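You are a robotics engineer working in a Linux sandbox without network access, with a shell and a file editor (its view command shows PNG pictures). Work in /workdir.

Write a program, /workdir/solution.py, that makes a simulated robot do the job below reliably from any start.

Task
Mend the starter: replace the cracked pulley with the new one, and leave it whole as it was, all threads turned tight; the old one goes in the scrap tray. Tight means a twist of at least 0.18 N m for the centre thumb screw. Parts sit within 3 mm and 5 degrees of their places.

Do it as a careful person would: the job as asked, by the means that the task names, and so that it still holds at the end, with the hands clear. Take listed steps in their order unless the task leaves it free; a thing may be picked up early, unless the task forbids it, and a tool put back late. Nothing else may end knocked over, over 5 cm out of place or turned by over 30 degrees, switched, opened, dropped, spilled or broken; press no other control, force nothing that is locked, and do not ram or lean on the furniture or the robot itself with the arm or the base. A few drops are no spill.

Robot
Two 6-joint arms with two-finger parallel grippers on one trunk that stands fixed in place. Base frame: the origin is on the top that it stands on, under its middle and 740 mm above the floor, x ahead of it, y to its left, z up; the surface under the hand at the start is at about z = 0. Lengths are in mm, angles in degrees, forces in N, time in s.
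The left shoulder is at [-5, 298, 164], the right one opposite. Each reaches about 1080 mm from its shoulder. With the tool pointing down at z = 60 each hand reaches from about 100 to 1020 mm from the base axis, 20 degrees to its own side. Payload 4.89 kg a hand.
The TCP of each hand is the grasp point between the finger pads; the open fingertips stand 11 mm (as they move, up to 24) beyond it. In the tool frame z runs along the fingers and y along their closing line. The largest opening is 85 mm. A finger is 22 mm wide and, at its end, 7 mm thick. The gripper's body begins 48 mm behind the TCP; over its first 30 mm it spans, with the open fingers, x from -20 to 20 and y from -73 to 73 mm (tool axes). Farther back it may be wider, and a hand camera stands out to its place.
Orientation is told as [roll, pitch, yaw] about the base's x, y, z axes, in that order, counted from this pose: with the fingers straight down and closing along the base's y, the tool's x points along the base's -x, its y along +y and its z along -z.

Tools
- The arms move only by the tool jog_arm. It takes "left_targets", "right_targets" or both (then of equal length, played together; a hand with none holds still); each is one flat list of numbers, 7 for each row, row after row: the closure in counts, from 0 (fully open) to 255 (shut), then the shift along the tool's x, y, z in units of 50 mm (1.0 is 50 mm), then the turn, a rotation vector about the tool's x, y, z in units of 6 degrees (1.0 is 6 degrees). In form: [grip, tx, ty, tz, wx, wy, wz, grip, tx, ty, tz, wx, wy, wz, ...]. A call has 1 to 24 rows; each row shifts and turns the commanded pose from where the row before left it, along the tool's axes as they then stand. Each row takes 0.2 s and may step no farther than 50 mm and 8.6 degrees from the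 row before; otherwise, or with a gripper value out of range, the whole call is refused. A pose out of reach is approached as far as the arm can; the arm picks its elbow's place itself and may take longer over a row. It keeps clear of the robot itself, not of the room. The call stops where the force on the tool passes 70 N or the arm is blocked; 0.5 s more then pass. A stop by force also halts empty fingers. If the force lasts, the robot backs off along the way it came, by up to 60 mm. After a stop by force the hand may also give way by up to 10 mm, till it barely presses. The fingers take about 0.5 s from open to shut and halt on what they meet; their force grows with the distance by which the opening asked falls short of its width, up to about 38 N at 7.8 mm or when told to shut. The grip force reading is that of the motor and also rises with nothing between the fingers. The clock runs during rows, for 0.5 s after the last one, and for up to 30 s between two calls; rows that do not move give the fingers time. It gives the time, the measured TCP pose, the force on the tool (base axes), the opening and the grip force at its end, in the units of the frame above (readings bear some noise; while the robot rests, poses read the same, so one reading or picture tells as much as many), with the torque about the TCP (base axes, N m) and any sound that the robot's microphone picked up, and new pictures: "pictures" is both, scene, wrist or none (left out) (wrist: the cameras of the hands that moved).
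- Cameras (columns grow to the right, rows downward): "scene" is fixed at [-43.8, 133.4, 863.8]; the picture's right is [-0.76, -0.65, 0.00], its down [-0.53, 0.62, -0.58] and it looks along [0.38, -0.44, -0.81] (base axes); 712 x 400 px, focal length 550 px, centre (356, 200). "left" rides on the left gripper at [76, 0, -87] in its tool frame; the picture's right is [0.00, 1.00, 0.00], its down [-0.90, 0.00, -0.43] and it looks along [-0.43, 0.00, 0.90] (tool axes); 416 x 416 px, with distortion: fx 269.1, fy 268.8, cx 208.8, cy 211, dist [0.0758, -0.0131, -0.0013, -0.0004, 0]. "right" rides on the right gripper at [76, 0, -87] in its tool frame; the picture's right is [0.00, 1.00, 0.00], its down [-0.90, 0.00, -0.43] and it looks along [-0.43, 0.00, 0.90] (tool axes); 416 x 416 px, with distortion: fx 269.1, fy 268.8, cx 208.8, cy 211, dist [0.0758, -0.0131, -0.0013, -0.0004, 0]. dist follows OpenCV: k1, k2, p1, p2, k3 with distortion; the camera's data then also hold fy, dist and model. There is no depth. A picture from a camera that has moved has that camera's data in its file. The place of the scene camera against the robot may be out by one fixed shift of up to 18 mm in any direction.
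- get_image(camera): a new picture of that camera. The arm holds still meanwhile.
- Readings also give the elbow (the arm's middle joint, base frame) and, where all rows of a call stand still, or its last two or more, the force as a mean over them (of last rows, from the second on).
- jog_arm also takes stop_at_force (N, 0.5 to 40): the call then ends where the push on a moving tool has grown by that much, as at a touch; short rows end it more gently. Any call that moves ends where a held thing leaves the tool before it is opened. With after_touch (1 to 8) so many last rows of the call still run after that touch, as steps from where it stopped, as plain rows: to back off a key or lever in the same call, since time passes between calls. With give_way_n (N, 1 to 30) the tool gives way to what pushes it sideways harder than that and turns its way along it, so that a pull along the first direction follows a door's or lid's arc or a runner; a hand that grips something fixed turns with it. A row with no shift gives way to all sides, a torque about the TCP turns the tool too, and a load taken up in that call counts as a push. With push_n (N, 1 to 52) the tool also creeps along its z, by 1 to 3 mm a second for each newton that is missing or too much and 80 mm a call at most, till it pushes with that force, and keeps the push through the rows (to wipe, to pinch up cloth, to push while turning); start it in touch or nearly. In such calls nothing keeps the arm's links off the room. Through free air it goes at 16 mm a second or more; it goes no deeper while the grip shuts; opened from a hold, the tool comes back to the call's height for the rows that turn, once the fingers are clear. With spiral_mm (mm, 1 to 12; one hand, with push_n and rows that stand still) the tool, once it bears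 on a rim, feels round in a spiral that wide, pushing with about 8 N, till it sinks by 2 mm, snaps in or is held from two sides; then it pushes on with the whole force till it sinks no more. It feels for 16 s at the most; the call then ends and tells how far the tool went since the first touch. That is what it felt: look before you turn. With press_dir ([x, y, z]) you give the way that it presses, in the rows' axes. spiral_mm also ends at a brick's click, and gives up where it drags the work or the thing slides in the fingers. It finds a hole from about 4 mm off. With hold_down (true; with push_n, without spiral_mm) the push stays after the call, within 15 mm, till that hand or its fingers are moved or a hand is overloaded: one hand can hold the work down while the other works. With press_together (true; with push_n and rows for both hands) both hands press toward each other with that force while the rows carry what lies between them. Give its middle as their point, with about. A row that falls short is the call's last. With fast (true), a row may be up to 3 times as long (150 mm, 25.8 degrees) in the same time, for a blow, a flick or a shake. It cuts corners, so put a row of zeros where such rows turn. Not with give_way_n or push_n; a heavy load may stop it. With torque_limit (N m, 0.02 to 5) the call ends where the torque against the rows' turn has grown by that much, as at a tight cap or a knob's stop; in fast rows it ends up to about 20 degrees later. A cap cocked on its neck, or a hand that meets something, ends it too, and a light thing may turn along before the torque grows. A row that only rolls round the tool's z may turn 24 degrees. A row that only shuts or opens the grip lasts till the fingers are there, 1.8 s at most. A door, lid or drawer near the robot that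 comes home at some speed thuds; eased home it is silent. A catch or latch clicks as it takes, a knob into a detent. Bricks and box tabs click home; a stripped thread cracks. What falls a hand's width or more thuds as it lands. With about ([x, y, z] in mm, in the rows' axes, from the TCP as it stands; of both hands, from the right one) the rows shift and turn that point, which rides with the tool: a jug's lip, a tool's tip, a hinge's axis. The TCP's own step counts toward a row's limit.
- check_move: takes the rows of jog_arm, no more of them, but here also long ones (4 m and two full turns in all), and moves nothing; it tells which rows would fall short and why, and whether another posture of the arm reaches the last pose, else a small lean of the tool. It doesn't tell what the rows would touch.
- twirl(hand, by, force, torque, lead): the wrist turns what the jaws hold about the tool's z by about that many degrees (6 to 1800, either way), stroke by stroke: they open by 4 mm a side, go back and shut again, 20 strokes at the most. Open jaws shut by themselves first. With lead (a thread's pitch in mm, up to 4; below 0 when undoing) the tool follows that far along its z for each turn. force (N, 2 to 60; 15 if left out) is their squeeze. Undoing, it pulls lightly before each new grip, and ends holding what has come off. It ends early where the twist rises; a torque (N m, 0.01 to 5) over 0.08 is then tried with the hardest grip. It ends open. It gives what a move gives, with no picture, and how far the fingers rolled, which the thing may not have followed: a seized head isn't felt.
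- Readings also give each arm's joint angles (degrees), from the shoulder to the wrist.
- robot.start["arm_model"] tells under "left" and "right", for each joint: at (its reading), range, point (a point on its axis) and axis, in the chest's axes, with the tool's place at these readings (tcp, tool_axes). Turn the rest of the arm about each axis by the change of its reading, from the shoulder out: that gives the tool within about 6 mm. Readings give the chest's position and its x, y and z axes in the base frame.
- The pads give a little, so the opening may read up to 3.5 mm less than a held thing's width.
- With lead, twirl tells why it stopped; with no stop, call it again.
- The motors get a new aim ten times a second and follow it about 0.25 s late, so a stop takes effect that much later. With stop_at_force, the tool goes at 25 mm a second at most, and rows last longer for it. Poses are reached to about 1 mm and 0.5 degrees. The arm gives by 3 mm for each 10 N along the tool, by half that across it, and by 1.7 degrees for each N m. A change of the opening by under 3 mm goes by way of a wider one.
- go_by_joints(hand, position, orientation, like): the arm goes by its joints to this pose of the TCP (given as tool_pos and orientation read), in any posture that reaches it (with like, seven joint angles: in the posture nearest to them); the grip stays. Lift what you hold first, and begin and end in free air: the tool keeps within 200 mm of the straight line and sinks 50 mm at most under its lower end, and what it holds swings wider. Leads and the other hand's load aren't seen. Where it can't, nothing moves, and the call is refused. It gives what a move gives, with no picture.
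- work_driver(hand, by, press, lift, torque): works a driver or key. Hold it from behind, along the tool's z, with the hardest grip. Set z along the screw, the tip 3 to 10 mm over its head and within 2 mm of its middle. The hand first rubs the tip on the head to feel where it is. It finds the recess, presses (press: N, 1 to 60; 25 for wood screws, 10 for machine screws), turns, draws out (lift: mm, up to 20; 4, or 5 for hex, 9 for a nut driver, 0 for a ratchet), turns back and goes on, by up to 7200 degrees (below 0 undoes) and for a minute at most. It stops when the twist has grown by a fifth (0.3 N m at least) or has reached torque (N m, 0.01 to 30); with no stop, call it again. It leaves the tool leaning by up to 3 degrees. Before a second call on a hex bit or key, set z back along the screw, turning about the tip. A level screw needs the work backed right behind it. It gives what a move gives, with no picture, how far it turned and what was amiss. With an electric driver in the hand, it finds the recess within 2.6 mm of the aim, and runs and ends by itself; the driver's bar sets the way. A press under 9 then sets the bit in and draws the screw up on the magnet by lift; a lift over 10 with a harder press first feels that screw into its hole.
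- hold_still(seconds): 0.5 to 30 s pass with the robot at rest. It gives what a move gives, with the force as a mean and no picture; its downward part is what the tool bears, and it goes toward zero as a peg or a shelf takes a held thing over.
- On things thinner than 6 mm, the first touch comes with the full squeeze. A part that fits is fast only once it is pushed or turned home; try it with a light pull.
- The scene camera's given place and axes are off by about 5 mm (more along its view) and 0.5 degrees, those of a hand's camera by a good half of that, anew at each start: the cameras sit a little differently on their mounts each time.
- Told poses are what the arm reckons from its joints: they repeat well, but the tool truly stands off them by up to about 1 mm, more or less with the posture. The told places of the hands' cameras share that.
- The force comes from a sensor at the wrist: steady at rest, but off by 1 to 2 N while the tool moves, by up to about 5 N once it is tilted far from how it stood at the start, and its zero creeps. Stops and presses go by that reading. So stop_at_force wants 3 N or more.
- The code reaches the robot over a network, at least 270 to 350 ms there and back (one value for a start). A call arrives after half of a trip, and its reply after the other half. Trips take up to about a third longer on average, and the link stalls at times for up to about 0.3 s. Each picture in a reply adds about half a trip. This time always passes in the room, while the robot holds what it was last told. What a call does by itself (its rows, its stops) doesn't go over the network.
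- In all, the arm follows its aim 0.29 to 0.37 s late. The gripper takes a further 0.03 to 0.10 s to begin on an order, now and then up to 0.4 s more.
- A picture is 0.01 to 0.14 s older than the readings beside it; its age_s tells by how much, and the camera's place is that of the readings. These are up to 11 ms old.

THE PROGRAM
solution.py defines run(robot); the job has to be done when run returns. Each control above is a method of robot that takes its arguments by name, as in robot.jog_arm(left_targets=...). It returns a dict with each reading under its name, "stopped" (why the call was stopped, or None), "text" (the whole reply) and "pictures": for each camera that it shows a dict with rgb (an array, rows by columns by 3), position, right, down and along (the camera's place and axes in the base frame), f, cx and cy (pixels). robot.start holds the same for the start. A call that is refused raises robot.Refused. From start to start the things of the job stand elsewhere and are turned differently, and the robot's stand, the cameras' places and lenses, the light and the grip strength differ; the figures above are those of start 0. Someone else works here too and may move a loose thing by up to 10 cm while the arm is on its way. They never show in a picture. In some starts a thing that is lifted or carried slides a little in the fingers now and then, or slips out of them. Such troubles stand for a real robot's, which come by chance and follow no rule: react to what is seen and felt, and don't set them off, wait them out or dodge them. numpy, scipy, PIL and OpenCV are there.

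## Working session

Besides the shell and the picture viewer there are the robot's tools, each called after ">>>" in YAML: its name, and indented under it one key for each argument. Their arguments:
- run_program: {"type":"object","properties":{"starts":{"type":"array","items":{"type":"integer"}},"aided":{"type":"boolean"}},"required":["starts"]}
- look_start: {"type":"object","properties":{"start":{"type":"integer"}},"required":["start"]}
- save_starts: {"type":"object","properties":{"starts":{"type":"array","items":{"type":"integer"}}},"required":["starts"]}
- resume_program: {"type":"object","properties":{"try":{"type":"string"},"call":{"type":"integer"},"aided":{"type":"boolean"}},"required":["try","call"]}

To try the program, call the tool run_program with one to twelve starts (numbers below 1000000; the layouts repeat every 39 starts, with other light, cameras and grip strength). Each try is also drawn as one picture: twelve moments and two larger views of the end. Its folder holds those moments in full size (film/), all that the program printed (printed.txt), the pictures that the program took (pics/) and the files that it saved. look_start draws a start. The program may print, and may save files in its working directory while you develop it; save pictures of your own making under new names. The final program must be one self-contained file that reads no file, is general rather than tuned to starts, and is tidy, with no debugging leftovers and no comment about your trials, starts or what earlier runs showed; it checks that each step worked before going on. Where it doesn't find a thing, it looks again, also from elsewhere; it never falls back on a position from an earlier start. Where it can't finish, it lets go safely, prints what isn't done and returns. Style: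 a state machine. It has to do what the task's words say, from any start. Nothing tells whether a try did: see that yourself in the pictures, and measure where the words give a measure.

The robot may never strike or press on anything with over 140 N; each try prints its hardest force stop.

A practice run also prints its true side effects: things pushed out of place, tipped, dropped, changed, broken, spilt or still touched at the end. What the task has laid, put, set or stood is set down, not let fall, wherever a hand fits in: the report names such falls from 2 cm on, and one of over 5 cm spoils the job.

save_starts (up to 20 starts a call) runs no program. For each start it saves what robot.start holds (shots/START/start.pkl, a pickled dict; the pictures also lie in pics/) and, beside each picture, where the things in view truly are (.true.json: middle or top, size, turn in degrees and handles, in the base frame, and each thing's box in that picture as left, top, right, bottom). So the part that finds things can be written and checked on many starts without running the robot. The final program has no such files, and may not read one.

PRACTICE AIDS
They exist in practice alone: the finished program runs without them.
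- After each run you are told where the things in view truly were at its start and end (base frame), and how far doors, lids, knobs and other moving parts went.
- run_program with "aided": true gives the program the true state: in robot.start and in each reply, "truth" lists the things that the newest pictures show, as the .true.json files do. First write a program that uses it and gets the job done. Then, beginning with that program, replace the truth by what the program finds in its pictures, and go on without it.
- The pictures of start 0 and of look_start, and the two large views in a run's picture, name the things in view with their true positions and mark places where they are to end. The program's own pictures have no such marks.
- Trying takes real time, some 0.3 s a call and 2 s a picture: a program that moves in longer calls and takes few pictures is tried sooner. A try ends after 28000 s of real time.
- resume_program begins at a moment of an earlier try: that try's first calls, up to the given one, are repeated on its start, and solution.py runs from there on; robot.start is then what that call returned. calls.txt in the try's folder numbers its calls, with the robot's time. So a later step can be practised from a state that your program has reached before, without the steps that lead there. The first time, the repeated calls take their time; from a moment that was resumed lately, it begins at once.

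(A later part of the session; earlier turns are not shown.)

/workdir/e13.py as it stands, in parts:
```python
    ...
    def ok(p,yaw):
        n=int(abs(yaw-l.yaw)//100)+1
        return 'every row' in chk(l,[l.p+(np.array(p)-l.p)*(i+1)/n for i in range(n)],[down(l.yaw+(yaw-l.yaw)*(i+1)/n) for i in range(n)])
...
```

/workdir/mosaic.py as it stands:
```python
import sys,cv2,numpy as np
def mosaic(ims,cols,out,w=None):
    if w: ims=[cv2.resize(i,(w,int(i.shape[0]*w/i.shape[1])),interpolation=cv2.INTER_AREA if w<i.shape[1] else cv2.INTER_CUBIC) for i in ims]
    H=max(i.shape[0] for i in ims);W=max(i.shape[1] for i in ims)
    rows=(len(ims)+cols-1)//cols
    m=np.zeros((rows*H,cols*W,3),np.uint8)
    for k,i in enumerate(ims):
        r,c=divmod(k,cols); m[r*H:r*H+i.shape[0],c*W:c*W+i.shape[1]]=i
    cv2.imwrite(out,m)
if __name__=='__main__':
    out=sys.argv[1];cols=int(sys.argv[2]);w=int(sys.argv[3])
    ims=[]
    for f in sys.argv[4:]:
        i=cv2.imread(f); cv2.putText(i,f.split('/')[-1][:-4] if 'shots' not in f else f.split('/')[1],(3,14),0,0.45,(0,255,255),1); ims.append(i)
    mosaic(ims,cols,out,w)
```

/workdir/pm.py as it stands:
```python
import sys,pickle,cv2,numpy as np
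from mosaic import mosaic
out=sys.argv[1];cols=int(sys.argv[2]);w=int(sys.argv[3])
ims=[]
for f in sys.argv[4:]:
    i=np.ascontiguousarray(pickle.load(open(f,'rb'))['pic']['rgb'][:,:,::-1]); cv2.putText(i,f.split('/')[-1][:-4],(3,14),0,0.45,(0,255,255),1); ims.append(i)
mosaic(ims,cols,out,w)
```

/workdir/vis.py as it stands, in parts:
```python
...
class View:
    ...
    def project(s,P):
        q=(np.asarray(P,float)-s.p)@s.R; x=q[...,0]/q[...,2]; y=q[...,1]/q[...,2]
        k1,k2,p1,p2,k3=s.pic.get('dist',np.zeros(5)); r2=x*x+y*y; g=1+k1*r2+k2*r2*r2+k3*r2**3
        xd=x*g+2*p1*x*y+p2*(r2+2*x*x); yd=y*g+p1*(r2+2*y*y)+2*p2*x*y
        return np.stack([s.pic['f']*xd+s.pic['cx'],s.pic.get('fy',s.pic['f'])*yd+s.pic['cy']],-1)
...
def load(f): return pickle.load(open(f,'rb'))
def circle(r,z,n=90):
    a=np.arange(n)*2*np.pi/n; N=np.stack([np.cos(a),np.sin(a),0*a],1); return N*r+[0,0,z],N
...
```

>>> run_program:
  starts: [0,1,3,4,5,6,7,8,10,13,14,15]
  aided: true

```text
start 0: the program ran to its end; ended at 45 s after 36 calls; force stops 0; side effects: none; picture: runs/017_start0/film.png
truly, at the start (base frame, mm): recoil starter housing middle [256.0, -400.0, 24.0], turned -75.0 degrees; new pulley middle [173.0, -210.0, 16.0], turned -164.0 degrees; starter pawl middle [247.0, -395.0, 39.0], turned 105.0 degrees; friction plate middle [266.0, -397.0, 47.0], turned -75.0 degrees; centre thumb screw middle [266.0, -397.0, 50.0], turned -75.0 degrees; cracked pulley middle [266.0, -397.0, 28.0], turned -75.0 degrees; scrap top [260.0, -590.0, 4.0], turned -90.0 degrees; case thumb nut middle [379.0, 25.0, 8.0], turned -90.0 degrees; scrap tray middle [260.0, -590.0, 14.0], turned -90.0 degrees; case thumb nut middle [317.0, 25.0, 8.0], turned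 -90.0 degrees; gear case cover middle [362.0, 177.0, 22.0], turned -90.0 degrees; screw stand middle [345.0, -180.0, 10.0], turned -90.0 degrees; case thumb nut middle [255.0, 25.0, 8.0], turned -90.0 degrees; throttle lockout lever middle [117.0, -1136.0, 10.0], turned -84.0 degrees
truly, at the end (base frame, mm): recoil starter housing middle [256.0, -400.0, 24.0], turned -75.0 degrees; new pulley middle [173.0, -210.0, 16.0], turned -164.0 degrees; starter pawl middle [247.0, -395.0, 39.0], turned 105.0 degrees; friction plate middle [266.0, -397.0, 47.0], turned -75.0 degrees; centre thumb screw middle [266.0, -397.0, 50.0], turned -75.0 degrees; cracked pulley middle [266.0, -397.0, 28.0], turned -75.0 degrees; scrap top [260.0, -590.0, 4.0], turned -90.0 degrees; screw stand middle [345.0, -180.0, 10.0], turned -90.0 degrees; case thumb nut middle [255.0, 25.0, 8.0], turned -90.0 degrees; case thumb nut middle [317.0, 25.0, 8.0], turned -90.0 degrees; case thumb nut middle [379.0, 25.0, 8.0], turned -90.0 degrees; leaflet middle [536.0, -409.0, 133.0], turned -95.0 degrees; scrap tray middle [260.0, -590.0, 14.0], turned -90.0 degrees
44.6

start 1: the program ran to its end; ended at 52 s after 37 calls; force stops 0; side effects: none; picture: runs/017_start1/film.png
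truly, at the start (base frame, mm): recoil starter housing middle [305.0, -370.0, 24.0], turned -90.0 degrees; new pulley middle [199.0, -144.0, 16.0], turned -171.0 degrees; starter pawl middle [333.0, -377.0, 39.0], turned -90.0 degrees; starter pawl middle [297.0, -363.0, 39.0], turned 90.0 degrees; friction plate middle [315.0, -370.0, 47.0], turned -90.0 degrees; centre thumb screw middle [315.0, -370.0, 50.0], turned -90.0 degrees; cracked pulley middle [315.0, -370.0, 28.0], turned -90.0 degrees; scrap top [310.0, -590.0, 4.0], turned -90.0 degrees; leaflet middle [572.0, -360.0, 133.0], turned -89.0 degrees; scrap tray middle [310.0, -590.0, 14.0], turned -90.0 degrees; case thumb nut middle [367.0, 25.0, 8.0], turned -90.0 degrees; case thumb nut middle [429.0, 25.0, 8.0], turned -90.0 degrees; screw stand middle [395.0, -180.0, 10.0], turned -90.0 degrees; case thumb nut middle [305.0, 25.0, 8.0], turned -90.0 degrees; grease stopper middle [305.0, 135.0, 17.0], turned -90.0 degrees; gear case cover middle [412.0, 177.0, 22.0], turned -90.0 degrees
truly, at the end (base frame, mm): recoil starter housing middle [305.0, -370.0, 24.0], turned -90.0 degrees; new pulley middle [199.0, -144.0, 16.0], turned -171.0 degrees; starter pawl middle [297.0, -363.0, 39.0], turned 90.0 degrees; friction plate middle [315.0, -370.0, 47.0], turned -90.0 degrees; centre thumb screw middle [315.0, -370.0, 50.0], turned -90.0 degrees; cracked pulley middle [315.0, -370.0, 28.0], turned -90.0 degrees; scrap top [310.0, -590.0, 4.0], turned -90.0 degrees; screw stand middle [395.0, -180.0, 10.0], turned -90.0 degrees; case thumb nut middle [305.0, 25.0, 8.0], turned -90.0 degrees; leaflet middle [572.0, -360.0, 133.0], turned -89.0 degrees; scrap tray middle [310.0, -590.0, 14.0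], turned -90.0 degrees
51.8

start 3: the program ran to its end; ended at 43 s after 33 calls; force stops 0; side effects: none; picture: runs/017_start3/film.png
truly, at the start (base frame, mm): recoil starter housing middle [205.0, -420.0, 24.0], turned -90.0 degrees; new pulley middle [148.0, -214.0, 16.0], turned 28.0 degrees; starter pawl middle [233.0, -427.0, 39.0], turned -90.0 degrees; friction plate middle [215.0, -420.0, 47.0], turned -90.0 degrees; centre thumb screw middle [215.0, -420.0, 50.0], turned -90.0 degrees; cracked pulley middle [215.0, -420.0, 28.0], turned -90.0 degrees; scrap top [210.0, -640.0, 4.0], turned -90.0 degrees; case thumb nut middle [329.0, -25.0, 8.0], turned -90.0 degrees; screw stand middle [295.0, -230.0, 10.0], turned -90.0 degrees; gear case cover middle [312.0, 127.0, 22.0], turned -90.0 degrees; scrap tray middle [210.0, -640.0, 14.0], turned -90.0 degrees; upper handle shell middle [223.0, -1218.0, 7.0], turned -86.0 degrees; leaflet middle [461.0, -423.0, 133.0], turned -84.0 degrees
truly, at the end (base frame, mm): recoil starter housing middle [205.0, -420.0, 24.0], turned -90.0 degrees; new pulley middle [148.0, -214.0, 16.0], turned 28.0 degrees; starter pawl middle [233.0, -427.0, 39.0], turned -90.0 degrees; starter pawl middle [197.0, -413.0, 39.0], turned 90.0 degrees; friction plate middle [215.0, -420.0, 47.0], turned -90.0 degrees; centre thumb screw middle [215.0, -420.0, 50.0], turned -90.0 degrees; cracked pulley middle [215.0, -420.0, 28.0], turned -90.0 degrees; scrap top [210.0, -640.0, 4.0], turned -90.0 degrees; screw stand middle [295.0, -230.0, 10.0], turned -90.0 degrees; case thumb nut middle [329.0, -25.0, 8.0], turned -90.0 degrees; leaflet middle [461.0, -423.0, 133.0], turned -84.0 degrees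; scrap tray middle [210.0, -640.0, 14.0], turned -90.0 degrees; gear case cover middle [312.0, 127.0, 22.0], turned -90.0 degrees
skip 1
skip 2
42.3

start 4: the program ran to its end; ended at 47 s after 36 calls; force stops 0; side effects: none; picture: runs/017_start4/film.png
truly, at the start (base frame, mm): recoil starter housing middle [284.0, -379.0, 24.0], turned -69.0 degrees; new pulley middle [258.0, -155.0, 16.0], turned -65.0 degrees; friction plate middle [293.0, -375.0, 47.0], turned -69.0 degrees; centre thumb screw middle [293.0, -375.0, 50.0], turned -69.0 degrees; cracked pulley middle [293.0, -375.0, 28.0], turned -69.0 degrees; scrap top [310.0, -590.0, 4.0], turned -90.0 degrees; screw stand middle [395.0, -180.0, 10.0], turned -90.0 degrees; case thumb nut middle [429.0, 25.0, 8.0], turned -90.0 degrees; leaflet middle [573.0, -382.0, 133.0], turned -99.0 degrees; scrap tray middle [310.0, -590.0, 14.0], turned -90.0 degrees; gear case cover middle [412.0, 177.0, 22.0], turned -90.0 degrees; pin block middle [305.0, 190.0, 7.0], turned -90.0 degrees
truly, at the end (base frame, mm): recoil starter housing middle [284.0, -379.0, 24.0], turned -69.0 degrees; new pulley middle [258.0, -155.0, 16.0], turned -65.0 degrees; friction plate middle [293.0, -375.0, 47.0], turned -69.0 degrees; centre thumb screw middle [293.0, -375.0, 50.0], turned -69.0 degrees; cracked pulley middle [293.0, -375.0, 28.0], turned -69.0 degrees; scrap top [310.0, -590.0, 4.0], turned -90.0 degrees; screw stand middle [395.0, -180.0, 10.0], turned -90.0 degrees; leaflet middle [573.0, -382.0, 133.0], turned -99.0 degrees; pin block middle [305.0, 190.0, 7.0], turned -90.0 degrees; gear case cover middle [412.0, 177.0, 22.0], turned -90.0 degrees; scrap tray middle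 [310.0, -590.0, 14.0], turned -90.0 degrees
46.7

start 5: the program ran to its end; ended at 49 s after 37 calls; force stops 0; side effects: none; picture: runs/017_start5/film.png
truly, at the start (base frame, mm): recoil starter housing middle [305.0, -270.0, 24.0], turned -90.0 degrees; starter pawl middle [332.0, -277.0, 39.0], turned -90.0 degrees; friction plate middle [315.0, -270.0, 47.0], turned -90.0 degrees; centre thumb screw middle [315.0, -270.0, 50.0], turned -90.0 degrees; cracked pulley middle [315.0, -270.0, 28.0], turned -90.0 degrees; scrap top [310.0, -490.0, 4.0], turned -90.0 degrees; screw stand middle [395.0, -80.0, 10.0], turned -90.0 degrees; scrap tray middle [310.0, -490.0, 14.0], turned -90.0 degrees; leaflet middle [556.0, -388.0, 133.0], turned -96.0 degrees; case thumb nut middle [429.0, 125.0, 8.0], turned -90.0 degrees; case thumb nut middle [367.0, 125.0, 8.0], turned -90.0 degrees; case thumb nut middle [305.0, 125.0, 8.0], turned -90.0 degrees; grease stopper middle [305.0, 235.0, 17.0], turned -90.0 degrees; gear case cover middle [412.0, 277.0, 22.0], turned -90.0 degrees
truly, at the end (base frame, mm): recoil starter housing middle [305.0, -270.0, 24.0], turned -90.0 degrees; new pulley middle [208.0, -21.0, 16.0], turned 101.0 degrees; starter pawl middle [297.0, -263.0, 39.0], turned 90.0 degrees; friction plate middle [315.0, -270.0, 47.0], turned -90.0 degrees; centre thumb screw middle [315.0, -270.0, 50.0], turned -90.0 degrees; cracked pulley middle [315.0, -270.0, 28.0], turned -90.0 degrees; scrap top [310.0, -490.0, 4.0], turned -90.0 degrees; screw stand middle [395.0, -80.0, 10.0], turned -90.0 degrees; leaflet middle [556.0, -388.0, 133.0], turned -96.0 degrees; scrap tray middle [310.0, -490.0, 14.0], turned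 -90.0 degrees
48.6

start 6: the program ran to its end; ended at 50 s after 37 calls; force stops 0; side effects: none; picture: runs/017_start6/film.png
truly, at the start (base frame, mm): recoil starter housing middle [309.0, -369.0, 24.0], turned -82.0 degrees; new pulley middle [273.0, -160.0, 16.0], turned 39.0 degrees; starter pawl middle [338.0, -372.0, 39.0], turned -83.0 degrees; friction plate middle [319.0, -368.0, 47.0], turned -82.0 degrees; centre thumb screw middle [319.0, -368.0, 50.0], turned -82.0 degrees; cracked pulley middle [319.0, -368.0, 28.0], turned -82.0 degrees; scrap top [310.0, -590.0, 4.0], turned -90.0 degrees; leaflet middle [613.0, -438.0, 133.0], turned -95.0 degrees; scrap tray middle [310.0, -590.0, 14.0], turned -90.0 degrees; case thumb nut middle [367.0, 25.0, 8.0], turned -90.0 degrees; case thumb nut middle [429.0, 25.0, 8.0], turned -90.0 degrees; case thumb nut middle [305.0, 25.0, 8.0], turned -90.0 degrees; screw stand middle [395.0, -180.0, 10.0], turned -90.0 degrees; grease stopper middle [305.0, 135.0, 17.0], turned -90.0 degrees; gear case cover middle [412.0, 177.0, 22.0], turned -90.0 degrees; dowel pin middle [305.0, 190.0, 16.0], turned -90.0 degrees
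truly, at the end (base frame, mm): recoil starter housing middle [309.0, -369.0, 24.0], turned -82.0 degrees; new pulley middle [273.0, -160.0, 16.0], turned 39.0 degrees; starter pawl middle [338.0, -372.0, 39.0], turned -83.0 degrees; friction plate middle [319.0, -368.0, 47.0], turned -82.0 degrees; centre thumb screw middle [319.0, -368.0, 50.0], turned -82.0 degrees; cracked pulley middle [319.0, -368.0, 28.0], turned -82.0 degrees; scrap top [310.0, -590.0, 4.0], turned -90.0 degrees; screw stand middle [395.0, -180.0, 10.0], turned -90.0 degrees; leaflet middle [613.0, -438.0, 133.0], turned -95.0 degrees; scrap tray middle [310.0, -590.0, 14.0], turned -90.0 degrees
49.9

start 7: the program ran to its end; ended at 51 s after 37 calls; force stops 0; side effects: none; picture: runs/017_start7/film.png
truly, at the start (base frame, mm): recoil starter housing middle [305.0, -320.0, 24.0], turned -90.0 degrees; new pulley middle [143.0, -118.0, 16.0], turned 161.0 degrees; friction plate middle [315.0, -320.0, 47.0], turned -90.0 degrees; centre thumb screw middle [315.0, -320.0, 50.0], turned -90.0 degrees; cracked pulley middle [315.0, -320.0, 28.0], turned -90.0 degrees; scrap top [310.0, -540.0, 4.0], turned -90.0 degrees; screw stand middle [395.0, -130.0, 10.0], turned -90.0 degrees; case thumb nut middle [429.0, 75.0, 8.0], turned -90.0 degrees; case thumb nut middle [367.0, 75.0, 8.0], turned -90.0 degrees; case thumb nut middle [305.0, 75.0, 8.0], turned -90.0 degrees; leaflet middle [598.0, -326.0, 133.0], turned -97.0 degrees; scrap tray middle [310.0, -540.0, 14.0], turned -90.0 degrees; gear case cover middle [412.0, 227.0, 22.0], turned -90.0 degrees; pin block middle [305.0, 240.0, 7.0], turned -90.0 degrees
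truly, at the end (base frame, mm): recoil starter housing middle [305.0, -320.0, 24.0], turned -90.0 degrees; new pulley middle [143.0, -118.0, 16.0], turned 161.0 degrees; cracked pulley middle [315.0, -320.0, 28.0], turned -90.0 degrees; scrap top [310.0, -540.0, 4.0], turned -90.0 degrees; screw stand middle [395.0, -130.0, 10.0], turned -90.0 degrees; case thumb nut middle [305.0, 75.0, 8.0], turned -90.0 degrees; scrap tray middle [310.0, -540.0, 14.0], turned -90.0 degrees; leaflet middle [598.0, -326.0, 133.0], turned -97.0 degrees
50.2

start 8: the program ran to its end; ended at 52 s after 37 calls; force stops 0; side effects: none; picture: runs/017_start8/film.png
truly, at the start (base frame, mm): recoil starter housing middle [306.0, -339.0, 24.0], turned -77.0 degrees; new pulley middle [240.0, -123.0, 16.0], turned 88.0 degrees; starter pawl middle [334.0, -340.0, 39.0], turned -78.0 degrees; friction plate middle [316.0, -337.0, 47.0], turned -77.0 degrees; centre thumb screw middle [316.0, -337.0, 50.0], turned -77.0 degrees; cracked pulley middle [316.0, -337.0, 28.0], turned -77.0 degrees; scrap top [310.0, -540.0, 4.0], turned -90.0 degrees; leaflet middle [549.0, -380.0, 133.0], turned -90.0 degrees; case thumb nut middle [429.0, 75.0, 8.0], turned -90.0 degrees; screw stand middle [395.0, -130.0, 10.0], turned -90.0 degrees; case thumb nut middle [367.0, 75.0, 8.0], turned -90.0 degrees; scrap tray middle [310.0, -540.0, 14.0], turned -90.0 degrees; case thumb nut middle [305.0, 75.0, 8.0], turned -90.0 degrees; gear case cover middle [412.0, 227.0, 22.0], turned -90.0 degrees; grease stopper middle [305.0, 185.0, 17.0], turned -90.0 degrees; pin block middle [305.0, 240.0, 7.0], turned -90.0 degrees
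truly, at the end (base frame, mm): recoil starter housing middle [306.0, -339.0, 24.0], turned -77.0 degrees; new pulley middle [240.0, -123.0, 16.0], turned 88.0 degrees; starter pawl middle [334.0, -340.0, 39.0], turned -78.0 degrees; starter pawl middle [297.0, -334.0, 39.0], turned 103.0 degrees; friction plate middle [316.0, -337.0, 47.0], turned -77.0 degrees; centre thumb screw middle [316.0, -337.0, 50.0], turned -77.0 degrees; cracked pulley middle [316.0, -337.0, 28.0], turned -77.0 degrees; scrap top [310.0, -540.0, 4.0], turned -90.0 degrees; screw stand middle [395.0, -130.0, 10.0], turned -90.0 degrees; leaflet middle [549.0, -380.0, 133.0], turned -90.0 degrees; scrap tray middle [310.0, -540.0, 14.0], turned -90.0 degrees
50.9

start 10: the program ran to its end; ended at 45 s after 34 calls; force stops 0; side effects: none; picture: runs/017_start10/film.png
truly, at the start (base frame, mm): recoil starter housing middle [205.0, -420.0, 24.0], turned -90.0 degrees; new pulley middle [29.0, -268.0, 16.0], turned 74.0 degrees; friction plate middle [215.0, -420.0, 47.0], turned -90.0 degrees; centre thumb screw middle [215.0, -420.0, 50.0], turned -90.0 degrees; cracked pulley middle [215.0, -420.0, 28.0], turned -90.0 degrees; scrap top [210.0, -640.0, 4.0], turned -90.0 degrees; case thumb nut middle [329.0, -25.0, 8.0], turned -90.0 degrees; case thumb nut middle [267.0, -25.0, 8.0], turned -90.0 degrees; gear case cover middle [312.0, 127.0, 22.0], turned -90.0 degrees; screw stand middle [295.0, -230.0, 10.0], turned -90.0 degrees; scrap tray middle [210.0, -640.0, 14.0], turned -90.0 degrees; throttle lockout lever middle [68.0, -1186.0, 10.0], turned -84.0 degrees; upper handle shell middle [223.0, -1218.0, 7.0], turned -86.0 degrees; pin block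 middle [205.0, 140.0, 7.0], turned -90.0 degrees; leaflet middle [438.0, -405.0, 133.0], turned -91.0 degrees
truly, at the end (base frame, mm): recoil starter housing middle [205.0, -420.0, 24.0], turned -90.0 degrees; new pulley middle [29.0, -268.0, 16.0], turned 74.0 degrees; friction plate middle [215.0, -420.0, 47.0], turned -90.0 degrees; centre thumb screw middle [215.0, -420.0, 50.0], turned -90.0 degrees; cracked pulley middle [215.0, -420.0, 28.0], turned -90.0 degrees; scrap top [210.0, -640.0, 4.0], turned -90.0 degrees; screw stand middle [295.0, -230.0, 10.0], turned -90.0 degrees; leaflet middle [438.0, -405.0, 133.0], turned -91.0 degrees; scrap tray middle [210.0, -640.0, 14.0], turned -90.0 degrees
skip 1
skip 2
44.6

start 13: the program ran to its end; ended at 48 s after 37 calls; force stops 0; side effects: none; picture: runs/017_start13/film.png
truly, at the start (base frame, mm): recoil starter housing middle [305.0, -320.0, 24.0], turned -90.0 degrees; new pulley middle [188.0, -153.0, 16.0], turned 143.0 degrees; friction plate middle [315.0, -320.0, 47.0], turned -90.0 degrees; centre thumb screw middle [315.0, -320.0, 50.0], turned -90.0 degrees; cracked pulley middle [315.0, -320.0, 28.0], turned -90.0 degrees; scrap top [310.0, -540.0, 4.0], turned -90.0 degrees; case thumb nut middle [429.0, 75.0, 8.0], turned -90.0 degrees; screw stand middle [395.0, -130.0, 10.0], turned -90.0 degrees; case thumb nut middle [367.0, 75.0, 8.0], turned -90.0 degrees; scrap tray middle [310.0, -540.0, 14.0], turned -90.0 degrees; case thumb nut middle [305.0, 75.0, 8.0], turned -90.0 degrees; gear case cover middle [412.0, 227.0, 22.0], turned -90.0 degrees; grease stopper middle [305.0, 185.0, 17.0], turned -90.0 degrees; leaflet middle [581.0, -334.0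, 133.0], turned -97.0 degrees; pin block middle [305.0, 240.0, 7.0], turned -90.0 degrees
truly, at the end (base frame, mm): recoil starter housing middle [305.0, -320.0, 24.0], turned -90.0 degrees; new pulley middle [188.0, -153.0, 16.0], turned 143.0 degrees; starter pawl middle [297.0, -313.0, 39.0], turned 90.0 degrees; friction plate middle [315.0, -320.0, 47.0], turned -90.0 degrees; centre thumb screw middle [315.0, -320.0, 50.0], turned -90.0 degrees; cracked pulley middle [315.0, -320.0, 28.0], turned -90.0 degrees; scrap top [310.0, -540.0, 4.0], turned -90.0 degrees; screw stand middle [395.0, -130.0, 10.0], turned -90.0 degrees; scrap tray middle [310.0, -540.0, 14.0], turned -90.0 degrees; leaflet middle [581.0, -334.0, 133.0], turned -97.0 degrees; grease stopper middle [305.0, 185.0, 17.0], turned -90.0 degrees; pin block middle [305.0, 240.0, 7.0], turned -90.0 degrees
47.7

start 14: the program ran to its end; ended at 49 s after 37 calls; force stops 0; side effects: none; picture: runs/017_start14/film.png
truly, at the start (base frame, mm): recoil starter housing middle [305.0, -370.0, 24.0], turned -90.0 degrees; new pulley middle [256.0, -149.0, 16.0], turned -144.0 degrees; starter pawl middle [333.0, -377.0, 39.0], turned -90.0 degrees; friction plate middle [315.0, -370.0, 47.0], turned -90.0 degrees; centre thumb screw middle [315.0, -370.0, 50.0], turned -90.0 degrees; cracked pulley middle [315.0, -370.0, 28.0], turned -90.0 degrees; scrap top [310.0, -590.0, 4.0], turned -90.0 degrees; case thumb nut middle [429.0, 25.0, 8.0], turned -90.0 degrees; case thumb nut middle [367.0, 25.0, 8.0], turned -90.0 degrees; screw stand middle [395.0, -180.0, 10.0], turned -90.0 degrees; scrap tray middle [310.0, -590.0, 14.0], turned -90.0 degrees;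 leaflet middle [625.0, -391.0, 133.0], turned -90.0 degrees; gear case cover middle [412.0, 177.0, 22.0], turned -90.0 degrees; pin block middle [305.0, 190.0, 7.0], turned -90.0 degrees
truly, at the end (base frame, mm): recoil starter housing middle [305.0, -370.0, 24.0], turned -90.0 degrees; new pulley middle [256.0, -149.0, 16.0], turned -144.0 degrees; friction plate middle [315.0, -370.0, 47.0], turned -90.0 degrees; centre thumb screw middle [315.0, -370.0, 50.0], turned -90.0 degrees; cracked pulley middle [315.0, -370.0, 28.0], turned -90.0 degrees; scrap top [310.0, -590.0, 4.0], turned -90.0 degrees; screw stand middle [395.0, -180.0, 10.0], turned -90.0 degrees; leaflet middle [625.0, -391.0, 133.0], turned -90.0 degrees; gear case cover middle [412.0, 177.0, 22.0], turned -90.0 degrees; scrap tray middle [310.0, -590.0, 14.0], turned -90.0 degrees
48.8

start 15: the program ran to its end; ended at 46 s after 36 calls; force stops 0; side effects: none; picture: runs/017_start15/film.png
truly, at the start (base frame, mm): recoil starter housing middle [255.0, -370.0, 24.0], turned -90.0 degrees; new pulley middle [112.0, -147.0, 16.0], turned 60.0 degrees; friction plate middle [265.0, -370.0, 47.0], turned -90.0 degrees; centre thumb screw middle [265.0, -370.0, 50.0], turned -90.0 degrees; cracked pulley middle [265.0, -370.0, 28.0], turned -90.0 degrees; scrap top [260.0, -590.0, 4.0], turned -90.0 degrees; case thumb nut middle [379.0, 25.0, 8.0], turned -90.0 degrees; screw stand middle [345.0, -180.0, 10.0], turned -90.0 degrees; gear case cover middle [362.0, 177.0, 22.0], turned -90.0 degrees; scrap tray middle [260.0, -590.0, 14.0], turned -90.0 degrees
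truly, at the end (base frame, mm): recoil starter housing middle [255.0, -370.0, 24.0], turned -90.0 degrees; new pulley middle [112.0, -147.0, 16.0], turned 60.0 degrees; starter pawl middle [247.0, -363.0, 39.0], turned 90.0 degrees; friction plate middle [265.0, -370.0, 47.0], turned -90.0 degrees; cracked pulley middle [265.0, -370.0, 28.0], turned -90.0 degrees; scrap top [260.0, -590.0, 4.0], turned -90.0 degrees; screw stand middle [345.0, -180.0, 10.0], turned -90.0 degrees; scrap tray middle [260.0, -590.0, 14.0], turned -90.0 degrees; gear case cover middle [362.0, 177.0, 22.0], turned -90.0 degrees
45.8
```

```bash
cd /workdir; ls runs | tail -13
```

```text
016_start11
017_start0
017_start1
017_start10
017_start13
017_start14
017_start15
017_start3
017_start4
017_start5
017_start6
017_start7
017_start8
```

```bash
cd /workdir; python3 pm.py v/m2.png 6 300 $(for s in 0 1 3 4 5 6 7 8 10 13 14 15; do echo runs/017_start$s/sv1.pkl; done) $(for s in 0 1 3 4 5 6 7 8 10 13 14 15; do echo runs/017_start$s/ho3.pkl; done)
```

```text
(no output)
```

View /workdir/v/m2.png

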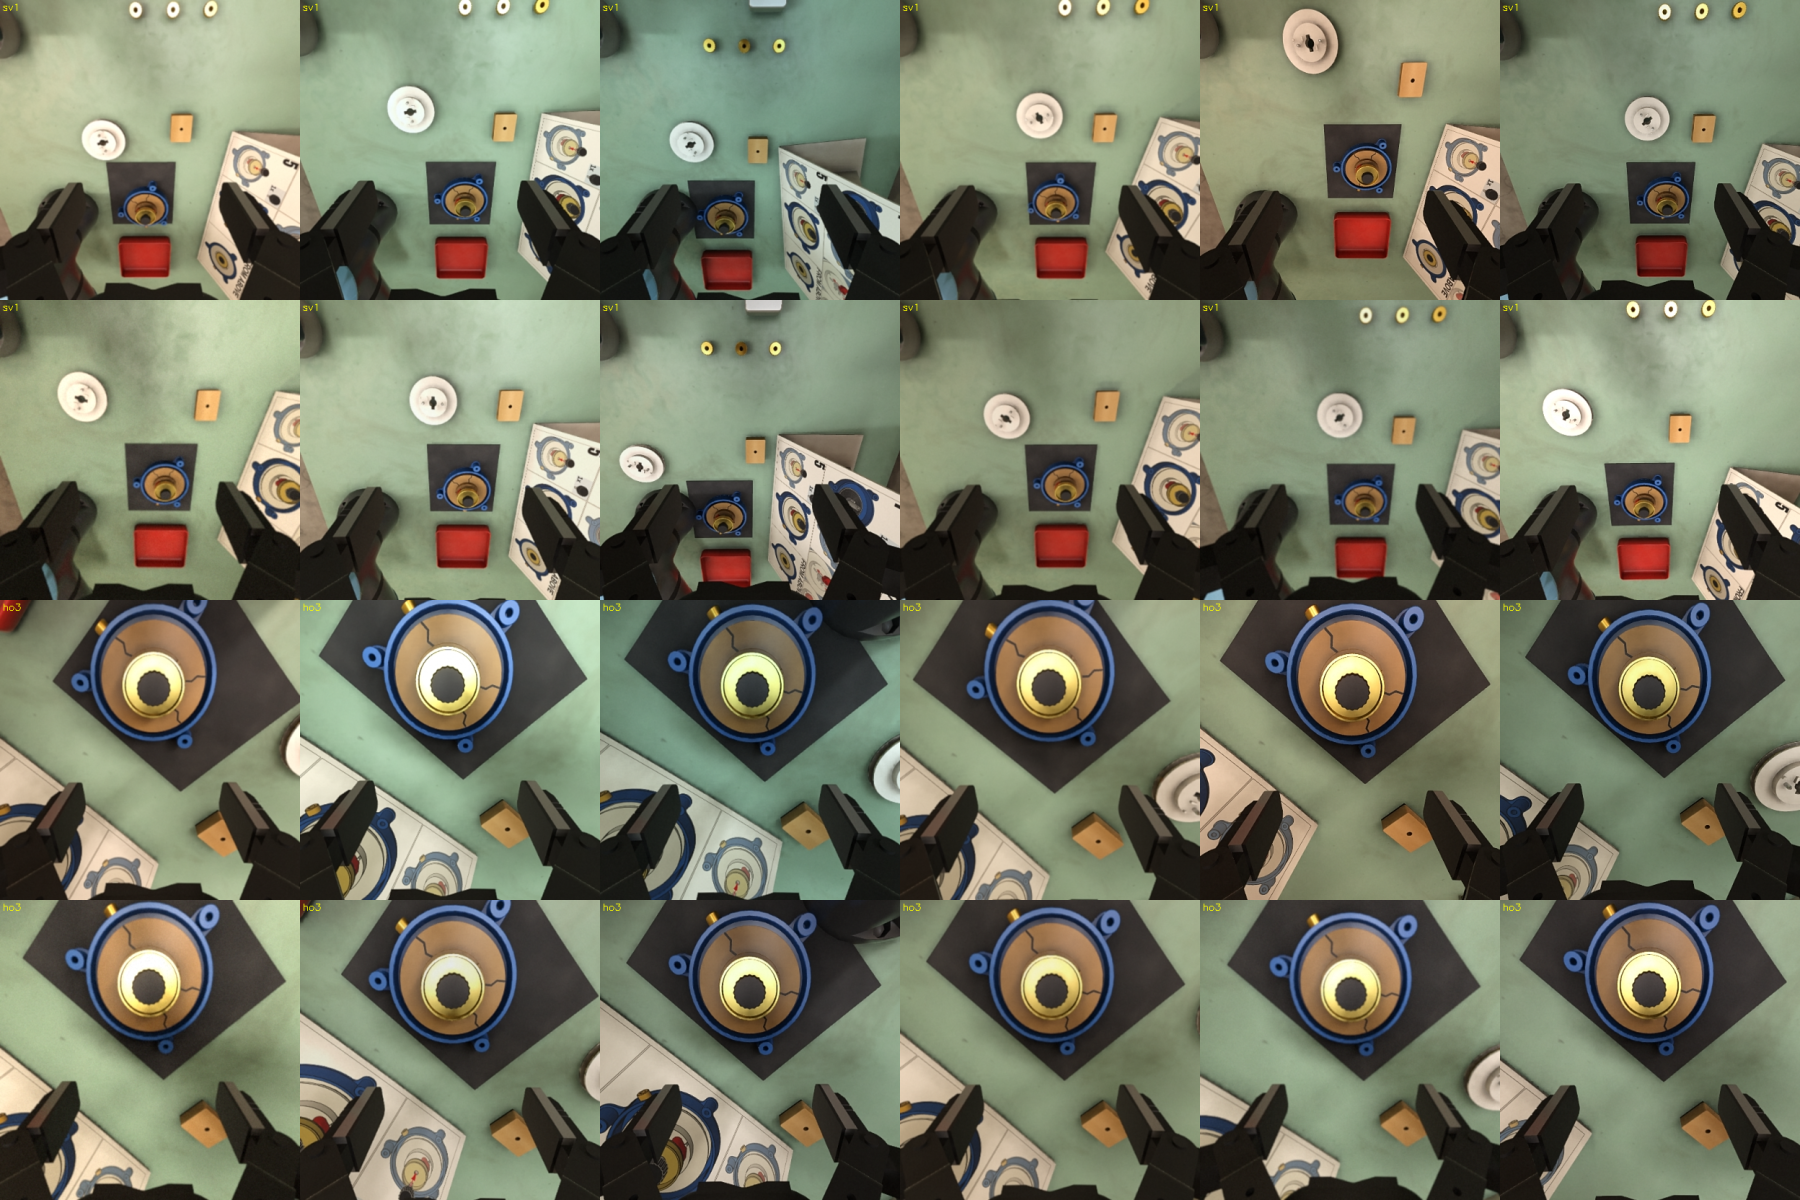

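```bash
cd /workdir; cat > col.py <<'E'
from vis import *
np.set_printoptions(suppress=True,linewidth=200,precision=2)
S=[0,1,3,4,5,6,7,8,10,13,14,15]
acc={}
def bench(rgb):
    a=np.log(rgb+4); u=a[...,0]-a[...,1]; v=a[...,2]-a[...,1]; m=(u<-0.02)&(v<-0.02)&(rgb[...,1]>70)
    return np.median(u[m]),np.median(v[m]),np.median(a[...,1][m])
for s in S:
    T={}
    for k in range(3):
        for t in load(f'runs/017_start{s}/sv{k}.pkl')['truth']: T[t['name']]=t
    c=np.array(T['centre thumb screw']['centre']); out=[]
    for f in ['sv0','sv1','sv2','ho0','ho3','st0','np0']:
        d=load(f'runs/017_start{s}/{f}.pkl'); v=View(d['pic']); b=bench(v.rgb); out.append(b)
        def samp(nm,P):
            uv=v.project(P); ok=(uv>2).all(1)&(uv<413).all(1)&((uv[:,1]<240)|(abs(uv[:,0]-208)<70)&(uv[:,1]<380))
            if ok.sum()<5: return
            px=v.rgb[uv[ok,1].round().astype(int),uv[ok,0].round().astype(int)]; a=np.log(px+4)
            acc.setdefault(nm,[]).append(np.median(np.c_[a[:,0]-a[:,1]-b[0],a[:,2]-a[:,1]-b[1],a[:,1]-b[2]],0))
        samp('rim',circle(55.3,27.5)[0]+[c[0],c[1],0]); samp('tan',circle(40,25)[0]+[c[0],c[1],0]); samp('brass',circle(18,50)[0]+[c[0],c[1],0]); samp('screw',circle(6,66)[0]+[c[0],c[1],0]); samp('mat',circle(80,3)[0]+[c[0],c[1],0])
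        for nm,r,z in (('new pulley',40,13),('screw stand',14,20),('scrap tray',40,4)):
            q=T[nm]['centre']; samp(nm,circle(r,z)[0]+[q[0],q[1],0])
    out=np.array(out); print(s,out.mean(0),out.std(0), 'cam in tool',(d['pic']['position']-d['pose'][0])@d['pose'][1],d['pic']['f'])
for k,a in acc.items():
    a=np.array(a); print(k,len(a),'min',a.min(0),'med',np.median(a,0),'max',a.max(0))
E
python3 col.py
```

```text
0 [-0.06 -0.22  5.14] [0.01 0.01 0.07] cam in tool [ 76.2    0.53 -87.77] 269.1
1 [-0.16 -0.18  5.21] [0.01 0.   0.03] cam in tool [ 76.22   0.14 -86.93] 269.1Traceback (most recent call last):
  File "/workdir/col.py", line 22, in <module>
    q=T[nm]['centre']; samp(nm,circle(r,z)[0]+[q[0],q[1],0])
      ~^^^^
KeyError: 'scrap tray'
```

```bash
cd /workdir; sed -i "s/            q=T\[nm\]\['centre'\]; samp/            q=T.get(nm,{'centre':[c[0]-5,c[1]-220]})['centre']; samp/" col.py; python3 col.py
```

```text
0 [-0.06 -0.22  5.14] [0.01 0.01 0.07] cam in tool [ 76.2    0.53 -87.77] 269.1
1 [-0.16 -0.18  5.21] [0.01 0.   0.03] cam in tool [ 76.22   0.14 -86.93] 269.1
3 [-0.23 -0.14  5.01] [0.01 0.01 0.04] cam in tool [ 76.18  -0.5  -87.33] 269.1
4 [-0.08 -0.22  5.05] [0.01 0.   0.06] cam in tool [ 76.44  -0.07 -87.3 ] 269.1
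5 [-0.04 -0.25  4.97] [0.   0.01 0.06] cam in tool [ 76.32   0.21 -87.53] 269.1
6 [-0.12 -0.2   4.92] [0.01 0.01 0.04] cam in tool [ 76.16   0.35 -87.1 ] 269.1
7 [-0.08 -0.24  5.1 ] [0.01 0.01 0.06] cam in tool [ 76.23   0.25 -88.  ] 269.1
8 [-0.1  -0.19  5.13] [0.01 0.01 0.07] cam in tool [ 76.37  -0.16 -87.6 ] 269.1
10 [-0.12 -0.17  5.01] [0.01 0.01 0.05] cam in tool [ 76.8    0.22 -87.8 ] 269.1
13 [-0.08 -0.22  4.97] [0.01 0.   0.04] cam in tool [ 76.44  -0.21 -87.9 ] 269.1
14 [-0.11 -0.2   5.04] [0.01 0.   0.05] cam in tool [ 76.01   0.34 -87.1 ] 269.1
15 [-0.09 -0.19  5.07] [0.01 0.01 0.06] cam in tool [ 76.25  -0.28 -88.03] 269.1
rim 69 min [-0.54  0.09 -1.8 ] med [-0.17  0.54 -0.68] max [ 0.32  0.77 -0.28]
tan 67 min [ 0.35 -0.37 -0.55] med [ 0.39 -0.27 -0.3 ] max [ 0.43 -0.14 -0.17]
brass 62 min [ 0.06 -0.73 -0.9 ] med [ 0.25 -0.45  0.03] max [0.39 0.01 0.61]
screw 58 min [ 0.12  0.06 -1.2 ] med [ 0.18  0.14 -0.97] max [ 0.21  0.19 -0.73]
mat 83 min [ 0.12  0.13 -1.28] med [ 0.16  0.15 -1.08] max [ 0.2   0.18 -0.85]
new pulley 66 min [ 0.   -0.03 -0.04] med [0.17 0.11 0.31] max [0.2  0.15 0.47]
screw stand 54 min [ 0.31 -0.35 -0.22] med [ 0.38 -0.28  0.  ] max [ 0.43 -0.21  0.16]
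scrap tray 40 min [ 1.18 -0.06 -1.44] med [ 1.27 -0.02 -1.04] max [ 1.43  0.04 -0.85]
```

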